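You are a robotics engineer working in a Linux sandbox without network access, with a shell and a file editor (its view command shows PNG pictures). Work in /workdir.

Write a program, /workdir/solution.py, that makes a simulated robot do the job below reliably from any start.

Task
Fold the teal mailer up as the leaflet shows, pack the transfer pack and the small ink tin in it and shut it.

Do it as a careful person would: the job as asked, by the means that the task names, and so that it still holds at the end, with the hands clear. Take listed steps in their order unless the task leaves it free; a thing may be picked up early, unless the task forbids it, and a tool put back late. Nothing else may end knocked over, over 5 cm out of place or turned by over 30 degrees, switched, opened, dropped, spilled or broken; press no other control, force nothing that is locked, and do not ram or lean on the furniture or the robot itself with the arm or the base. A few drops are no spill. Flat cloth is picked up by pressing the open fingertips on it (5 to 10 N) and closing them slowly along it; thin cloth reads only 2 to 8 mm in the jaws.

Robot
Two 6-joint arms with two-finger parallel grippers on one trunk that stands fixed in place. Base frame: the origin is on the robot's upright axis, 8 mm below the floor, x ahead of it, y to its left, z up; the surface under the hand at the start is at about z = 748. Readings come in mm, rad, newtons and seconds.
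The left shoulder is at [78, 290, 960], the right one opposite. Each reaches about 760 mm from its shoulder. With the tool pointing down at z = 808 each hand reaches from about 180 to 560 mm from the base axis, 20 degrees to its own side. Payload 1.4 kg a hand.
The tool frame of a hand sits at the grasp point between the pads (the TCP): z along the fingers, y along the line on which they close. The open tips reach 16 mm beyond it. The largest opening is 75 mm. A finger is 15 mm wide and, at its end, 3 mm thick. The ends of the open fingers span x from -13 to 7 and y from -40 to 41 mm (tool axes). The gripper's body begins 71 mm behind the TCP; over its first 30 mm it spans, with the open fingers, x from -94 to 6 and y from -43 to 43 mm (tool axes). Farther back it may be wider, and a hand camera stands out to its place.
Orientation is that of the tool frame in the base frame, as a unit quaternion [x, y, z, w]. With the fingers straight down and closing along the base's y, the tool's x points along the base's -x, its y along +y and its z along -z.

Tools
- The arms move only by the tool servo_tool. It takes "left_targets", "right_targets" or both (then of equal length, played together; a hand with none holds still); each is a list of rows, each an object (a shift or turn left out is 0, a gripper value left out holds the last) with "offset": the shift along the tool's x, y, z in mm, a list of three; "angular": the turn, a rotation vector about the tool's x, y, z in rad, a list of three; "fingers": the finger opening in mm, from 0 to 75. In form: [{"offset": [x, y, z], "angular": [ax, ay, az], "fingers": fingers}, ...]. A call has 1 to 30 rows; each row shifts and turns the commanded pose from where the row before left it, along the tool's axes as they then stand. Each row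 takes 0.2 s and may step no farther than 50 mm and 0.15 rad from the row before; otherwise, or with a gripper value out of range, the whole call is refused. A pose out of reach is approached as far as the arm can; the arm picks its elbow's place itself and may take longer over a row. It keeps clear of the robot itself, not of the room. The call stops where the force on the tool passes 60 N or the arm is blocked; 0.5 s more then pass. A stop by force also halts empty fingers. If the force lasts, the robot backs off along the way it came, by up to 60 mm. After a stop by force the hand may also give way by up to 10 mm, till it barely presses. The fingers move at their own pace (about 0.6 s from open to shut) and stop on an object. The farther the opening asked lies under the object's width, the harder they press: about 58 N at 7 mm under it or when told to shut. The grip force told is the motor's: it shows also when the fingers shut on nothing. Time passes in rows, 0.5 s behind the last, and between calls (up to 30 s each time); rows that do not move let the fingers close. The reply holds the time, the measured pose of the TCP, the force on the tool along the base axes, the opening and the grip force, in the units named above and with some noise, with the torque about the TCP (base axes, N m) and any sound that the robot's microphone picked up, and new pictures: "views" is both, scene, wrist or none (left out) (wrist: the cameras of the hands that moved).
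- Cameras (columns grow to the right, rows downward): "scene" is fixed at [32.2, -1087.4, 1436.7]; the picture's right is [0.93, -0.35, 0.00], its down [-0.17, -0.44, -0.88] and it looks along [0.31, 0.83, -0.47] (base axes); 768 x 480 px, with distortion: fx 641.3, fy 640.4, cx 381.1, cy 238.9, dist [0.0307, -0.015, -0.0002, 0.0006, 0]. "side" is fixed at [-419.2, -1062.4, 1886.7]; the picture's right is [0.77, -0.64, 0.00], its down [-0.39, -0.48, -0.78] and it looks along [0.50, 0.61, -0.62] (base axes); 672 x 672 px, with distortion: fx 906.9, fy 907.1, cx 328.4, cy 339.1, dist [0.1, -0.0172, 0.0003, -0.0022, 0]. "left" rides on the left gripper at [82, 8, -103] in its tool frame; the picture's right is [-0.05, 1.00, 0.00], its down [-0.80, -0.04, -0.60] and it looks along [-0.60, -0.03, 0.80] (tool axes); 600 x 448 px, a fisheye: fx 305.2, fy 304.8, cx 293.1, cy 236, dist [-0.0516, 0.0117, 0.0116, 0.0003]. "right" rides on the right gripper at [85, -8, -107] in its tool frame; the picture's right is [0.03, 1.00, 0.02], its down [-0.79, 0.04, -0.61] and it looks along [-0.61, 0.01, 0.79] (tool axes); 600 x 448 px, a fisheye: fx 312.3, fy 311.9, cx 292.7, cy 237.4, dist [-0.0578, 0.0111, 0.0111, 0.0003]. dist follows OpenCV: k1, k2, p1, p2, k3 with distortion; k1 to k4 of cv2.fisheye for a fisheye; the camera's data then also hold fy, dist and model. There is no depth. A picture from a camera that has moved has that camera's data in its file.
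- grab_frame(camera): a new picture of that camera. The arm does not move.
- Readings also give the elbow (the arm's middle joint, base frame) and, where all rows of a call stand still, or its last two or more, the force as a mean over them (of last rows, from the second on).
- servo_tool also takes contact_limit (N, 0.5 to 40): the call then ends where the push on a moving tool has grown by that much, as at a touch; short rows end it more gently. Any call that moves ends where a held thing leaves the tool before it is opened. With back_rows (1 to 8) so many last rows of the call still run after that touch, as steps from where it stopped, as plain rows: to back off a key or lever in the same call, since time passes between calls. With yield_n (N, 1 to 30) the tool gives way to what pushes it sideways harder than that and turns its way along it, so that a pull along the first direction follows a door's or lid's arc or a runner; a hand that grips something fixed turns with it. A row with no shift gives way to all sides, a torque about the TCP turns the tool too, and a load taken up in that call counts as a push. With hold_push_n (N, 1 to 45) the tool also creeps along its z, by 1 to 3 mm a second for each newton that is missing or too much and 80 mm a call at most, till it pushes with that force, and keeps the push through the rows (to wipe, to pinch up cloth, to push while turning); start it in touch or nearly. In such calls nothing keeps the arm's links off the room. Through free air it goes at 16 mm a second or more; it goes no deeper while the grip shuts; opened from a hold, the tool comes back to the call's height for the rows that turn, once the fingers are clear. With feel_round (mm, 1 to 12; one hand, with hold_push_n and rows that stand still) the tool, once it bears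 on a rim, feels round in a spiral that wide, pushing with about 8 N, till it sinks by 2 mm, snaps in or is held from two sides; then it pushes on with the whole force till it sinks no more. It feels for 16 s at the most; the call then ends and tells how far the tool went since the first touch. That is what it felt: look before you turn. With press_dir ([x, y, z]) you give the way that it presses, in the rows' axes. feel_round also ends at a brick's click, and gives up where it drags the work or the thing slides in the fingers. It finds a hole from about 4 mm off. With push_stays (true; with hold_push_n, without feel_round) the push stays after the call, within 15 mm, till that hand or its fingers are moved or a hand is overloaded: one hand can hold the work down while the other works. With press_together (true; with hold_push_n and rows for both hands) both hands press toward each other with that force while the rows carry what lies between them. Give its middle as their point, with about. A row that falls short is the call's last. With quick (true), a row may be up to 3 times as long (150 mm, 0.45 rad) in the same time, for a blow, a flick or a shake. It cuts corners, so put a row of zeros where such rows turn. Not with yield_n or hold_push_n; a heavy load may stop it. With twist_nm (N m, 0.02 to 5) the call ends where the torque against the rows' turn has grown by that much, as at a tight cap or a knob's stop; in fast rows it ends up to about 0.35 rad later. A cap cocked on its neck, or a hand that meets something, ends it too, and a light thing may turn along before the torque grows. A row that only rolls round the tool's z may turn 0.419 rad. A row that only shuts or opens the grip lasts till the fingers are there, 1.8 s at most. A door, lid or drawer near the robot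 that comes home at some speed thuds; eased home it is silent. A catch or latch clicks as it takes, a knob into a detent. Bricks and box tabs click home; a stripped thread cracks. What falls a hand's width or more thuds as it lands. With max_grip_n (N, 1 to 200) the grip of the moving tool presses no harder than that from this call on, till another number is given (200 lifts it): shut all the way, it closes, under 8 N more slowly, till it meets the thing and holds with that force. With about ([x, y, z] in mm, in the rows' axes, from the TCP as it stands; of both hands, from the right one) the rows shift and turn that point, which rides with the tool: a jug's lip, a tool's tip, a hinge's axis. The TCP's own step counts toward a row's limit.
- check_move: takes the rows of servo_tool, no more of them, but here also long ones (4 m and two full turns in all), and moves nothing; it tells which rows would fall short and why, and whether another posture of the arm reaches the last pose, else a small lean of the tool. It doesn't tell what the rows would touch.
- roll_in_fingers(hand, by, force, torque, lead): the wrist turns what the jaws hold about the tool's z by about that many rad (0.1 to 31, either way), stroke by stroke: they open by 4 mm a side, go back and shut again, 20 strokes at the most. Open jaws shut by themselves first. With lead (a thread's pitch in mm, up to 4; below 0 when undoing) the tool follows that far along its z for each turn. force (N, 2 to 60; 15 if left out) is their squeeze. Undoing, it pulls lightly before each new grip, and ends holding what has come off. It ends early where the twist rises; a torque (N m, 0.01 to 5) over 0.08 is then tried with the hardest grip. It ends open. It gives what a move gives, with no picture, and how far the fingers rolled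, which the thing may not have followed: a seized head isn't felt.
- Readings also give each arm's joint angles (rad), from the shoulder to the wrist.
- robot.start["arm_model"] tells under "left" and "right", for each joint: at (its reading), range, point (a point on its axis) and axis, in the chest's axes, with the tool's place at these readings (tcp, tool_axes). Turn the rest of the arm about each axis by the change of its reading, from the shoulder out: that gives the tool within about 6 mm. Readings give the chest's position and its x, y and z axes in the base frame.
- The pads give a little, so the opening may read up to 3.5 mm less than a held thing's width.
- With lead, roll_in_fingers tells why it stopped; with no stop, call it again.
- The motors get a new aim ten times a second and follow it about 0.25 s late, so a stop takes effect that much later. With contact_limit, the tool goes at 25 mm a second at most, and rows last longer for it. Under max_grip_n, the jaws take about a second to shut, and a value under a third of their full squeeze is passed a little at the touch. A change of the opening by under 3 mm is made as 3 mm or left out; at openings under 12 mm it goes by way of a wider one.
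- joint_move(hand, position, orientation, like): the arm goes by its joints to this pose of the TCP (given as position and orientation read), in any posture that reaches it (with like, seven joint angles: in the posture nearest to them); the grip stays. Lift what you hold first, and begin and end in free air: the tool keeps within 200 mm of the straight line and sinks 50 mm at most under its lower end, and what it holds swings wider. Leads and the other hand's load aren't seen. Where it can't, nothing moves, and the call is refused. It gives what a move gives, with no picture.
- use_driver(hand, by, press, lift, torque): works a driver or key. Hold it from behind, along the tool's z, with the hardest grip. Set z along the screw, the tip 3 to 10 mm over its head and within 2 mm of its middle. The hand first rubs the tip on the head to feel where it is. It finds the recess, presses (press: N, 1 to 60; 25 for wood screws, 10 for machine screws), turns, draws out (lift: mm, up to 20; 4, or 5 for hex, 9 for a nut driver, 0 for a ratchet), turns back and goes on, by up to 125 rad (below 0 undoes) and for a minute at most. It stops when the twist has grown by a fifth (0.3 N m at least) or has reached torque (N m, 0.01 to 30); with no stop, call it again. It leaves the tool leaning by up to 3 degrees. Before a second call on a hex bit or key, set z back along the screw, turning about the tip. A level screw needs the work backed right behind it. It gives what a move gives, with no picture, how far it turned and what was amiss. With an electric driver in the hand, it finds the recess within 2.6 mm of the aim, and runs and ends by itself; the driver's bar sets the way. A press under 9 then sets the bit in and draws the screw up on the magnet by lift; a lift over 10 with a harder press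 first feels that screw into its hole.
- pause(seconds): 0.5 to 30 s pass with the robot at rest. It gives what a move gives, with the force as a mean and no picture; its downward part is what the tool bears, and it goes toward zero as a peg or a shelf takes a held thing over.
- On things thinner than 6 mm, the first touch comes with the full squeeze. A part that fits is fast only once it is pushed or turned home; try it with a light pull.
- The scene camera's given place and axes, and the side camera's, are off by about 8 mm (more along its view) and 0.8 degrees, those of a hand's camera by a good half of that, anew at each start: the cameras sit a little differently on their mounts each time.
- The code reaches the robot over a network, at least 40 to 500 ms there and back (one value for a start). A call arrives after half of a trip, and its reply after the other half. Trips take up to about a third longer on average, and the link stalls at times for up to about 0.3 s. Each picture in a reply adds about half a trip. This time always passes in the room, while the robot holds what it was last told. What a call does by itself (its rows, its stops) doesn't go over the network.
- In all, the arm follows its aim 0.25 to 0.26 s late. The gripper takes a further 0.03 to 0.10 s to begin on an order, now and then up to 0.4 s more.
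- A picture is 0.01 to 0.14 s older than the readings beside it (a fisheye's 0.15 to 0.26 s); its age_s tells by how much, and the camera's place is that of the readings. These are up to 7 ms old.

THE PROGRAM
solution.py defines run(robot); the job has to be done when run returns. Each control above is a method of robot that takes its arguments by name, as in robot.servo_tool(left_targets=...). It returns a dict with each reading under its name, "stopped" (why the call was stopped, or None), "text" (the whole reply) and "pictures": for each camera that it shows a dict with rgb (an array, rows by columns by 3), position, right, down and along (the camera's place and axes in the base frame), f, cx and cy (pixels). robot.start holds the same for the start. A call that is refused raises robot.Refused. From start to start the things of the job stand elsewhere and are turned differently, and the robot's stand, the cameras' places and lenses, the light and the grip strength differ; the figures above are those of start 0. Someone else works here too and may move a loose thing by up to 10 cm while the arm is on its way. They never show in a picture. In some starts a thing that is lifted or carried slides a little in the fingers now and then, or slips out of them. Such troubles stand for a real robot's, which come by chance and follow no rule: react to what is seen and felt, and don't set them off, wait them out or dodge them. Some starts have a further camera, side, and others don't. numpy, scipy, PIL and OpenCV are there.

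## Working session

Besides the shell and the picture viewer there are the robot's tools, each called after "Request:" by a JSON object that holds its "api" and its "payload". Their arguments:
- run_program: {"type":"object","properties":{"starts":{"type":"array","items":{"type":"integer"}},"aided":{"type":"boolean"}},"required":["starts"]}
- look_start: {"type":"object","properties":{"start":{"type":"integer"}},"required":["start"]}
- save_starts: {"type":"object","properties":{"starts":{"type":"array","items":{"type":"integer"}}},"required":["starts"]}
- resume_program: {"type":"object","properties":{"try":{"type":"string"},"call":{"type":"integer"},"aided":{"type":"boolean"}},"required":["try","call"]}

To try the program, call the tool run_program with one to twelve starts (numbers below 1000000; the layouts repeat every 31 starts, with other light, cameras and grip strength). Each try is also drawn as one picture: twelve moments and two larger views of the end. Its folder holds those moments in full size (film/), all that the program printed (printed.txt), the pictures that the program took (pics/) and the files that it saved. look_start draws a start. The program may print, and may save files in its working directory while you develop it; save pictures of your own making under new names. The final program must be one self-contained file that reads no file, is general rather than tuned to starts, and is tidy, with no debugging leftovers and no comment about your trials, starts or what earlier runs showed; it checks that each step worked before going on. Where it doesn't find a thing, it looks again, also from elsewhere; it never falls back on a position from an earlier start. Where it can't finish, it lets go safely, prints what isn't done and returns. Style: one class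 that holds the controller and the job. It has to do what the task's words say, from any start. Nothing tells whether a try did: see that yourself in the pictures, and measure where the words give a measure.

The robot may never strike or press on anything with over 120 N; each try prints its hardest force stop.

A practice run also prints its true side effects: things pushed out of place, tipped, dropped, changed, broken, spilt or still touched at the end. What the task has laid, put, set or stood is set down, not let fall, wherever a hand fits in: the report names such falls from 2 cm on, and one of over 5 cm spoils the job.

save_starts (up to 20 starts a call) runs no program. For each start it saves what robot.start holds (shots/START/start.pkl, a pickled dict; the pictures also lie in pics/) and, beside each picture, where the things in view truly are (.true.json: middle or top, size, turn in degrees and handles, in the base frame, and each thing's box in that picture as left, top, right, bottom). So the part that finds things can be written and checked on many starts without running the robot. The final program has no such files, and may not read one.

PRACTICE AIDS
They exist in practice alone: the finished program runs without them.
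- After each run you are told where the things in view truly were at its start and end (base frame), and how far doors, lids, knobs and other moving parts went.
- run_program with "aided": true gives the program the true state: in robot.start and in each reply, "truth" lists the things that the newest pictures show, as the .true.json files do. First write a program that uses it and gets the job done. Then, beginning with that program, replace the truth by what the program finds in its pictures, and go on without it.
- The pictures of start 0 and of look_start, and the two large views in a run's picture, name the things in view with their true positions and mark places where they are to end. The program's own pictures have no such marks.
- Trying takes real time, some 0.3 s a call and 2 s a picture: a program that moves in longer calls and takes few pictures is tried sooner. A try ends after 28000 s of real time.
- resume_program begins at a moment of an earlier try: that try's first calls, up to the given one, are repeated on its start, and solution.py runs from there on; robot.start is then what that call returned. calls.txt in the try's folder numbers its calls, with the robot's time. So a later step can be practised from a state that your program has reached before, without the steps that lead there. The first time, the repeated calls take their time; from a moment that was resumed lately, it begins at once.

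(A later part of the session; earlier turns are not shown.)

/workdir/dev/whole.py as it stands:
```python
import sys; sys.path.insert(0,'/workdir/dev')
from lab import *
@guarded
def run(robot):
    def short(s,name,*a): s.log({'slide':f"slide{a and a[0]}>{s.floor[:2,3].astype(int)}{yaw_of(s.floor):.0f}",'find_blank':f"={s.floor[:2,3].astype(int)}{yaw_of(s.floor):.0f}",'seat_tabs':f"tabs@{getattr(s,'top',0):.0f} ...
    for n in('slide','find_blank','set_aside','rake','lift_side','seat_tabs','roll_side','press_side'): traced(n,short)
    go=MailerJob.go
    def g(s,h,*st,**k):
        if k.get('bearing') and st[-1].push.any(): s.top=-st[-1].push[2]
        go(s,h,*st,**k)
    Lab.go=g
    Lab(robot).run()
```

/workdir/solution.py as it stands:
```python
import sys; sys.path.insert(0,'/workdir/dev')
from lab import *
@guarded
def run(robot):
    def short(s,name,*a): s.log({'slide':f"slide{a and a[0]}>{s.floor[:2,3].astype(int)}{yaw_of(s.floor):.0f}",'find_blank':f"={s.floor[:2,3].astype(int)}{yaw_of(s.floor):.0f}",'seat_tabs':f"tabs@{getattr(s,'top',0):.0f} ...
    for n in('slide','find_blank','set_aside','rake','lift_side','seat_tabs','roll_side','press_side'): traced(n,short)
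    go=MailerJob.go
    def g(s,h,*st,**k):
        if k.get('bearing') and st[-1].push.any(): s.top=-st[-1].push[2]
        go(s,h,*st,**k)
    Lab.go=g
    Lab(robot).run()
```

Request:
{"api": "resume_program", "payload": {"try": "121_start13", "call": 162, "aided": true}}

```text
start 13: the program ran to its end; ended at 320 s after 30 calls; force stops 0; side effects: order box is still touched; picture: runs/126_start13/film.png
truly, at the start (base frame, mm): teal mailer middle [373.0, -79.0, 739.0], turned -34.0 degrees; transfer pack middle [305.0, 381.0, 746.0], turned 100.0 degrees; teal mailer inside top [375.0, -75.0, 741.0], turned -34.0 degrees; small ink tin middle [504.0, -355.0, 747.0], turned 101.0 degrees; teal mailer front wall middle [321.0, -156.0, 739.0], turned to 0.0 degrees (shut 90.0, open 0.0); teal mailer left front ear middle [216.0, -85.0, 739.0], turned to -0.0 degrees (shut 90.0, open 0.0); teal mailer left outer wall middle [260.0, -4.0, 739.0], turned to 0.0 degrees (shut 90.0, open 0.0); teal mailer right front ear middle [428.0, -226.0, 739.0], turned to -0.0 degrees (shut 90.0, open 0.0); teal mailer left wall top middle [231.0, 15.0, 739.0], turned to 0.0 degrees (shut 90.0, open 0.0); teal mailer right outer wall middle [485.0, -153.0, 739.0], turned to 0.0 degrees (shut 90.0, open 0.0); teal mailer back wall middle [424.0, -1.0, 739.0], turned to -0.0 degrees (shut 90.0, open 0.0); teal mailer left inner wall middle [202.0, 34.0, 739.0], turned to 0.0 degrees (shut 90.0, open 0.0); teal mailer right wall top middle [514.0, -173.0, 739.0], turned to 0.0 degrees (shut 90.0, open 0.0); teal mailer left back ear middle [317.0, 68.0, 739.0], turned to 0.0 degrees (shut 90.0, open 0.0); teal mailer right back ear middle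 [529.0, -73.0, 739.0], turned to 0.0 degrees (shut 90.0, open 0.0); teal mailer right inner wall middle [543.0, -192.0, 739.0], turned to 0.0 degrees (shut 90.0, open 0.0)
truly, at the end (base frame, mm): teal mailer middle [424.0, -4.0, 739.0], turned -89.0 degrees; transfer pack middle [305.0, 381.0, 746.0], turned 100.0 degrees; teal mailer inside top [428.0, -4.0, 741.0], turned -89.0 degrees; small ink tin middle [504.0, -355.0, 747.0], turned 101.0 degrees; teal mailer right front ear middle [333.0, -126.0, 758.0], turned to 42.6 degrees (shut 90.0, open 0.0); teal mailer front wall middle [331.0, -5.0, 739.0], turned to 0.0 degrees (shut 90.0, open 0.0); teal mailer right outer wall middle [425.0, -139.0, 739.0], turned to -0.0 degrees (shut 90.0, open 0.0); teal mailer left outer wall middle [422.0, 131.0, 739.0], turned to 0.0 degrees (shut 90.0, open 0.0); teal mailer right wall top middle [426.0, -174.0, 739.0], turned to 0.1 degrees (shut 90.0, open 0.0); teal mailer back wall middle [517.0, -3.0, 739.0], turned to 0.0 degrees (shut 90.0, open 0.0); teal mailer right inner wall middle [426.0, -208.0, 739.0], turned to 0.0 degrees (shut 90.0, open 0.0); teal mailer left front ear middle [330.0, 122.0, 739.0], turned to 0.0 degrees (shut 90.0, open 0.0); teal mailer left wall top middle [421.0, 166.0, 739.0], turned to 0.0 degrees (shut 90.0, open 0.0); teal mailer left back ear middle [514.0, 124.0, 739.0], turned to 0.1 degrees (shut 90.0, open 0.0); teal mailer left inner wall middle [421.0, 200.0, 739.0], turned to -0.0 degrees (shut 90.0, open 0.0); teal mailer right back ear middle [517.0, -130.0, 739.0], turned to 0.1 degrees (shut 90.0, open 0.0)
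truly, parts that move: teal mailer front wall turns from 90 (shut) to 0 (open) degrees: 0 at the start, 0 to 0 on the way, 0 at the end; teal mailer left front ear turns from 90 (shut) to 0 (open) degrees: -0 at the start, -0 to -0 on the way, 0 at the end; teal mailer left outer wall turns from 90 (shut) to 0 (open) degrees: 0 at the start, 0 to 0 on the way, 0 at the end; teal mailer right front ear turns from 90 (shut) to 0 (open) degrees: -0 at the start, -0 to 79.4 on the way, 42.6 at the end; teal mailer left wall top turns from 90 (shut) to 0 (open) degrees: 0 at the start, 0 to 0 on the way, 0 at the end; teal mailer right outer wall turns from 90 (shut) to 0 (open) degrees: 0 at the start, 0 to 0 on the way, -0 at the end; teal mailer back wall turns from 90 (shut) to 0 (open) degrees: -0 at the start, -0 to -0 on the way, 0 at the end; teal mailer left inner wall turns from 90 (shut) to 0 (open) degrees: 0 at the start, 0 to 0 on the way, -0 at the end
```

```bash
cd /workdir && ./L; cp dev/whole.py solution.py; python3 dev/dry.py 2>&1 | grep -v "card\|SHELF\|arms 2" | tail
```

```text
126_start13
1 travel F0.0 Rfe0.5 [141 -86 30] f[0 0 1] w60
2 pry F0.0 Rfe0.5 [141 -87 1] f[0 -1 6] w60
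3 pry F0.0 Rfe0.5 [137 -87 1] f[3 -3 5] w60
4 braced F0.0 Rfe0.5 [128 -88 2] f[1 1 3] w60 g1
5 braced F0.0 Rfe0.5 [124 -88 2] f[4 0 1] w60 g1
6 braced F0.0 Rfe0.5 [123 -87 2] f[6 1 3] w60 g2
7 braced F0.0 Rfe0.5 [123 -87 3] f[6 -2 0] w60 g2
8 braced F0.0 Rfe12.9 [122 -87 15] f[6 1 -2] w60 g3
9 braced F0.0 Rfe25.7 [118 -88 28] f[5 -1 -1] w60 g2
10 braced F0.0 Rfe62.0 [98 -85 45] f[2 2 0] w60
11 braced F0.0 Rfe71.6 [87 -86 51] f[1 0 -1] w60
12 braced F0.0 Rfe79.4 [79 -87 55] f[3 -2 0] w60
13 braced F0.0 Rfe79.4 [79 -86 55] f[2 -1 0] w60
14 braced F0.0 Rfe46.4 [110 -87 43] f[-1 2 0] w60
15 braced F0.0 Rfe42.6 [129 -86 35] f[-4 3 -2] w60
The mailer is folded, packed and shut.
dry done
```

```bash
cd /workdir && ls && wc -l src/*.py && cat dev/mk.sh && cat dev/whole.py && cat L S
```

```text
L
S
dev
pics
runs
shots
solution.py
src
start0
v
   270 src/p1_geometry.py
   323 src/p20_vision.py
   102 src/p21_tracking.py
    85 src/p22_strokes.py
   237 src/p3_motion.py
   145 src/p4_seeing.py
   242 src/p5_placing.py
   406 src/p6_folding.py
   140 src/p7_job.py
  1950 total
#!/bin/bash
cd /workdir; cat src/p*.py > dev/core.py
import sys; sys.path.insert(0,'/workdir/dev')
from lab import *
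@guarded
def run(robot):
    def short(s,name,*a): s.log({'slide':f"slide{a and a[0]}>{s.floor[:2,3].astype(int)}{yaw_of(s.floor):.0f}",'find_blank':f"={s.floor[:2,3].astype(int)}{yaw_of(s.floor):.0f}",'seat_tabs':f"tabs@{getattr(s,'top',0):.0f}"}.get(name,name))
    for n in('slide','find_blank','set_aside','rake','lift_side','seat_tabs','roll_side','press_side'): traced(n,short)
    go=MailerJob.go
    def g(s,h,*st,**k):
        if k.get('bearing') and st[-1].push.any(): s.top=-st[-1].push[2]
        go(s,h,*st,**k)
    Lab.go=g
    Lab(robot).run()
#!/bin/bash
rm -f /workdir/v/m.png; for d in $(ls -d /workdir/runs/* | sort | tail -${1:-1}); do echo ${d##*/}; sed -E 's/ tilt0//; s/ w0 g[0-9]+//g; s/ g-?0\b//g; s/ [A-Za-z]+=-?1\b//g; s/\[ +/[/g; s/ +/ /g; s/ yaw-?0 / /; s/([0-9])\.([] ])/\1\2/g' $d/log.txt; tail -5 $d/printed.txt; cat $d/err.txt 2>/dev/null; cp $d/m.png /workdir/v/m.png 2>/dev/null; done
#!/usr/bin/env python3
"""compact step log of the last n runs"""
import sys,glob,re,os
a=sys.argv[1] if len(sys.argv)>1 else '1'
for d in (sorted(glob.glob('/workdir/runs/*'))[-int(a):] if a.isdigit() and len(a)<3 else sorted(glob.glob('/workdir/runs/'+a))):
    out=[]
    for l in open(d+'/log.txt'):
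        l=re.sub(r' +',' ',l.strip()); l=re.sub(r'\[ ','[',l); l=re.sub(r' yaw-?[01]\b','',l); l=re.sub(r'\| box\[-?[0-3] -?[0-3]\]','',l); l=re.sub(r'(\d)\.([] ])',r'\1\2',l)
        l=re.sub(r'^(attempt|hold|fold_side|raise_front|tuck_in) ','@',l).replace('KEY heard ','').replace('; the commanded pose is now the measured one','').replace('the held thing ','').replace(' hand)',')')
        l=re.sub(r' +',' ',l).strip()
        if 'stops so far' in l: continue
        if re.fullmatch(r'@\d+',l) and len(sys.argv)<3: continue
        out.append(l)
    o=' '.join(out)
    for x,y in(('>> crease ','>'),('>> ','>'),('left','L'),('right','R'),('transfer ',''),('small ink ',''),('find_mailer ','f@')): o=o.replace(x,y)
    if len(sys.argv)<3:
        cut=[m.start() for m in re.finditer('TROUBLE|>fold_side|>bring|>set_aside',o)]
        c0=o.find('>calibrate')
        if cut and 0<=c0<cut[0] and o[c0:cut[0]].count('>')<=11 and o[cut[0]:cut[0]+2]=='>f': o=o[:c0]+'(flat ok) '+o[cut[0]:]
    print('##',d.split('/')[-1],o[:1500]); print(*open(d+'/printed.txt').read().splitlines()[-1:],open(d+'/err.txt').read() if os.path.exists(d+'/err.txt') else '')
```

```bash
cd /workdir && cat src/p3_motion.py
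```

```text
# ------------------------------------------------------------------ the job

Stance = namedtuple("Stance", "pose opening push")    # the fingertips' pose, the gap between them, their force
SIDE = {"left": -1, "right": 1}
OTHER = {"left": "right", "right": "left"}
MOST_STRAIN = 0.26                                    # rad that a joint's aim may lie beyond its place
TABLE_Z, TABLE_Z_SPREAD = 742.0, 8.0
WORK_X = 400.0                                        # how far ahead of the robot the mailer is handiest
LEEWAY = 17.0                                         # how far it may stray from there
THING_GRIP = 14.0
TAB_FORCES = (24, 26, 30, 38, 45, 51, 51)             # the pushes that are tried in turn on a side wall's tabs
UPRIGHT = 73.0                                        # degrees from which a flap or wall counts as standing
TRIES = 5
# Where the cameras look from: the left hand's turn, the right hand's, and their roll.
LOOKOUTS = ((45, 45, 0), (5, 5, 0), (-45, -45, 0), (20, 20, -85), (20, 20, 0), (72, -15, 0), (20, -70, 0), (-70, 20, 0), (-15, 72, 0))
FRONT = flat_pose(0, 0, 0, -90)                       # the base frame, turned like the mailer at work


def pushing(stance, factor):
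    return stance._replace(push=factor * stance.push)


def raised(stance, height):
    return Stance(shift(z=height) @ stance.pose, stance.opening, np.zeros(3))


def drawn_back(stance, by):
    return Stance(stance.pose @ shift(z=-by), stance.opening, np.zeros(3))


def moved(stance, by):
    return stance._replace(pose=shift(*by) @ stance.pose)


def unpack(hand, stance):
    """A stance as numbers to go straight between: place, lean, the camera's heading, opening, push."""
    across = np.cross(-UP, stance.pose[:3, 2])
    lean = unit(across) * np.arctan2(np.linalg.norm(across), -stance.pose[2, 2])
    home = -140 * SIDE[hand]
    side = home + wrap(yaw_of(rot(-lean) @ stance.pose[:3, :3]) - home)
    return np.r_[stance.pose[:3, 3], lean, side, stance.opening, stance.push]


class MailerJob:
    """Drives both arms and does the job. A step that goes wrong raises RuntimeError."""

    def __init__(self, robot):
        self.robot = robot
        self.reply = robot.start
        self.chain = {hand: arm_chain(robot.start, hand) for hand in HANDS}
        self.errors = {hand: ERROR_MEAN.copy() for hand in HANDS}
        self.mount = {hand: inv(self.read_pose(hand)) @ camera_pose(robot.start["pictures"][hand]) for hand in HANDS}
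        self.gains = {hand: white_balance(robot.start["pictures"][hand]) for hand in HANDS}
        self.droop = {hand: np.zeros(6) for hand in HANDS}
        self.command, self.aimed, self.lag, self.goal = {}, {}, {}, {}
        for hand in HANDS:
            self.take_over(hand)
        self.failures = (RuntimeError, robot.Refused)
        self.views, self.sightings, self.placements, self.things = [], [], [], {}
        self.floor = self.target = self.ground = self.room = self.source = None
        self.angles, self.locked, self.packed = dict(FLAT), set(), set()
        self.clicks, self.retries, self.leeway = 0, 0, LEEWAY

    # ---------------------------------------------------------- moving

    def read_pose(self, hand):
        turn = Rotation.from_quat(self.reply[f"{hand}_orientation"]).as_matrix()
        return pose(turn, self.reply[f"{hand}_position"]) @ TIP

    def joints(self, hand):
        free = {**self.chain[hand], "range": self.chain[hand]["range"] + (-1, 1)}
        return inverse(free, self.read_pose(hand), np.array(self.reply[f"{hand}_joint angles"])[JOINTS])[0]

    def tip(self, hand):
        return true_tip(self.chain[hand], self.errors[hand], self.joints(hand))

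    def width(self, hand):
        return self.reply[f"{hand}_gripper_width"]

    def take_over(self, hand):
        """Goes on from where the arm has got to."""
        self.command[hand], self.aimed[hand], self.lag[hand] = self.read_pose(hand), self.joints(hand), np.zeros(6)
        self.goal[hand] = Stance(self.tip(hand), self.width(hand), np.zeros(3))

    def stance(self, hand, point, tool, opening=0, finger=0, push=(0, 0, 0), frame=None):
        """A stance given for the right hand in the mailer's frame; the left hand gets its mirror image.

        With finger (1 or -1, along the tool's y) the point is that finger's tip, else the middle.
        """
        mirror = (self.floor if frame is None else frame) @ np.diag([SIDE[hand], 1, 1, 1])
        local = pose(tool, point) @ shift(y=-finger * opening / 2)
        return Stance(mirror @ local @ np.diag([1, SIDE[hand], 1, 1]), opening, mirror[:3, :3] @ push)

    def swung(self, hand, point, turn):
        """A hand's present stance, turned about a point by a rotation vector in degrees; both as for the right hand."""
        mirror, goal = self.floor @ np.diag([SIDE[hand], 1, 1, 1]) @ shift(*point), self.goal[hand]
        return goal._replace(pose=mirror @ pose(rot(np.multiply(turn, DEG)), (0, 0, 0)) @ inv(mirror) @ goal.pose)

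    def solve(self, hand, target, q):
        """The motor angles near q that truly put the fingertips at a pose, and by how much they miss it."""
        chain, errors = self.chain[hand], self.errors[hand]
        error = joint_error(chain, errors, q)
        links, miss = inverse({**chain, "range": chain["range"] + error[:, None]}, inv(twist(errors[10:16])) @ target, q + error)
        return links - joint_error(chain, errors, links - joint_error(chain, errors, links)), miss

    def posture(self, hand, target, near, slack, lead):
        """Motor angles for a pose, with the hand leant by a few degrees if the arm's length or the trunk asks for that."""
        for lean in sorted(np.linspace(-9, 9, 13), key=abs):
            q, miss = self.solve(hand, pose(rot([0, lean * DEG, 0]) @ target[:3, :3], target[:3, 3]), near)
            if miss <= slack and not meets_trunk(self.chain[hand], q + lead):
                return q
        raise RuntimeError(f"the {hand} hand can't reach {target[:3, 3].round()}")

    def homeward(self, hand, point):
        """The heading from a point to a hand's shoulder, and how far that is."""
        x, y, _ = self.chain[hand]["point"][0] - point
        return np.arctan2(y, x) / DEG, np.hypot(x, y)

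    def easy_posture(self, hand, stance):
        """Joint angles well within their ranges, with the arm turned toward a stance."""
        chain, home = self.chain[hand], self.homeward(hand, stance.pose[:3, 3])[0]
        easy = pose(aim(home, 15, home), chain["point"][0] * (1, 1, 0) - 380 * heading(home) + 880 * UP)
        return inverse(chain, easy, chain["at"], 60)[0]

    def plan(self, hand, stances, slack, bearing):
        """For each stance a servo row, allowing for the joints' friction and softness, and the arm's state after it."""
        chain, q, lag, command = self.chain[hand], self.aimed[hand], self.lag[hand], self.command[hand]
        (_, opening, push), rows = self.goal[hand], []
        for stance, following in zip(stances, stances[1:] + stances[-1:]):
            before, q = q, self.posture(hand, stance.pose, q, slack, lag + self.droop[hand])
            tip, points, axes = forward(chain, q)
            give = np.cross(axes, apply(tip, (0, 0, -bearing)) - points) / STIFFNESS[:, None]
            lag = np.clip(lag + 2 * (q - before) + 0.5 * give @ (stance.push - push), -FRICTION_LAG, FRICTION_LAG)
            strain = give @ stance.push
            while np.abs(strain).max() > (0.05 if meets_trunk(chain, q + strain) else MOST_STRAIN):
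                strain *= 0.97
            step = TIP @ inv(command) @ forward(chain, q + lag + strain + self.droop[hand])[0] @ inv(TIP)
            step = blend(np.eye(4), step, 1 / max(1, np.linalg.norm(step[:3, 3]) / 49, np.linalg.norm(rotvec(step)) / 0.148))
            command, push = command @ inv(TIP) @ step @ TIP, stance.push
            row, change = {"offset": step[:3, 3].tolist(), "angular": rotvec(step).tolist()}, abs(stance.opening - opening)
            if change >= 4 or (change > 0.5 and following.opening == stance.opening):
                opening = row["fingers"] = float(np.clip(stance.opening, 0, 75))
            rows.append((row, (q, lag, command, stance)))
        return rows

    def play(self, plans, options):
        """Sends the hands' planned rows. Returns how many of them were run and, if not all, why."""
        done, trouble, count = 0, "", max(map(len, plans.values()))
        while done < count and not trouble:
            targets = {f"{hand}_targets": [row for row, _ in plan[done:done + 30]] for hand, plan in plans.items()}
            self.reply = self.robot.servo_tool(**targets, **options)
            self.clicks += str(self.reply.get("heard")).count("click")
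            trouble = self.reply["stopped"] or "; ".join(f"{key}: {why}" for key, why in self.reply.items() if "out of reach" in key)
            last = re.search(r"row (\d+)", trouble)
            done = min(count, done + (int(last[1]) if last else 30))
            for hand, plan in plans.items():
                self.aimed[hand], self.lag[hand], self.command[hand], self.goal[hand] = plan[done - 1][1]
        return done, trouble

    def move(self, paths, step=35, sliding=3, slack=5, bearing=0, **options):
        """Takes one or both hands through their stances, together and on straight lines.

        sliding: how often to go on when the robot stops because card has slid between the fingers;
        slack: by how much the arm may fall short of a pose; bearing: how far behind the fingertips the hand pushes.
        """
        dense = {hand: [self.goal[hand]] for hand in paths}
        for k in range(max(map(len, paths.values()))):
            legs = {hand: (dense[hand][-1], path[min(k, len(path) - 1)]) for hand, path in paths.items()}
            ends = {hand: [unpack(hand, stance) for stance in leg] for hand, leg in legs.items()}
            count = 1 + int(max(max(np.linalg.norm(d[:3]) / step, (np.linalg.norm(d[3:6]) + abs(d[6]) * DEG) / 0.125,
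                                    abs(d[7]) / min(step, 20), np.linalg.norm(d[8:]) / 3)
                                for d in (b - a for a, b in ends.values())))
            for hand, (a, b) in ends.items():
                dense[hand] += [Stance(pose(rot(x[3:6]) @ aim(x[6]), x[:3]), x[7], x[8:])
                                for x in np.linspace(a, b, count + 1)[1:-1]] + [legs[hand][1]]
        done, trouble = self.play({hand: self.plan(hand, stances[1:], slack, bearing) for hand, stances in dense.items()}, options)
        if self.reply["stopped"] and trouble:
            rest = {hand: dense[hand][done:] if hand in paths else [self.goal[hand]] for hand in HANDS}
            for hand in HANDS:
                self.take_over(hand)
            if sliding and "left the tool" in trouble:
                return self.move(rest, step, sliding - 1, slack, bearing)
        elif trouble:
            for hand in paths:
                self.command[hand] = self.read_pose(hand) @ inv(forward(self.chain[hand], self.aimed[hand])[0]) @ self.command[hand]
            if all(float(mm) < 10 and float(rad) < 0.1 for mm, rad in re.findall(r"by ([\d.]+) mm and ([\d.]+) rad", trouble)):
                return self.move({hand: stances[done + 1:] for hand, stances in dense.items()}, step, sliding, slack, bearing)
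        if trouble:
            raise RuntimeError(f"a move was cut short ({trouble})")

    def go(self, hand, *stances, **options):
        self.move({hand: stances}, **options)

    def jump(self, hand, stance):
        """Goes to a stance in free air by the joints, which also makes the commanded pose known exactly."""
        q = self.solve(hand, stance.pose, self.easy_posture(hand, stance))[0]
        command = forward(self.chain[hand], q)[0]
        self.reply = self.robot.joint_move(hand=hand, position=(command @ inv(TIP))[:3, 3].tolist(),
                                           orientation=Rotation.from_matrix(command[:3, :3]).as_quat().tolist())
        self.aimed[hand], self.lag[hand], self.command[hand] = q, np.zeros(6), command
        self.goal[hand] = stance._replace(opening=self.goal[hand].opening)

    def lookout(self, hand, turn=25, roll=0):
        """High over the table, by so many degrees toward the other hand, looking away from the shoulder or aside."""
        point = np.array([300, 60, 1000]) + 260 * heading(90 + turn)
        return self.stance(hand, point, aim(turn + roll - 90, 12, turn - 90), frame=FRONT)

    def travel(self, hand, stance):
        """Goes to a stance in free air by a way that stays high till the hand is nearly over it."""
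        home, reach = self.homeward(hand, stance.pose[:3, 3])
        over = max(0, reach - 440) * heading(home) + np.clip((self.goal[hand].pose - stance.pose)[2, 3], 0, 120) * UP
        self.go(hand, *[moved(stance, over)][:int(over[2] > 20)], stance, step=36, slack=120)

    def park(self, hand):
        self.go(hand, self.lookout(hand, 0), slack=80)

    def release(self):
        """Eases off, lets go, and lifts both hands clear of everything, from wherever they have got to."""
        with suppress(*self.failures):
            self.move({hand: [Stance(self.tip(hand), self.goal[hand].opening, np.zeros(3))] for hand in HANDS}, slack=200)
        if self.source:
            with suppress(*self.failures):
                self.put_back()
        for hand in sorted(HANDS, key=lambda h: -self.goal[h].pose[2, 3]):
            self.goal[hand] = self.goal[hand]._replace(opening=self.width(hand))
            opened = self.goal[hand]._replace(opening=min(75, self.width(hand) + 24))
            back = drawn_back(opened, 45)
            with suppress(*self.failures):
                self.move({hand: [opened, opened, back, raised(back, max(0, 990 - back.pose[2, 3]))]}, 25, slack=200, max_grip_n=200)
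            with suppress(*self.failures):
                self.jump(hand, self.lookout(hand, 10))

    def recover(self, trouble):
        print(f"Trying again: {trouble}.")
        self.release()
```

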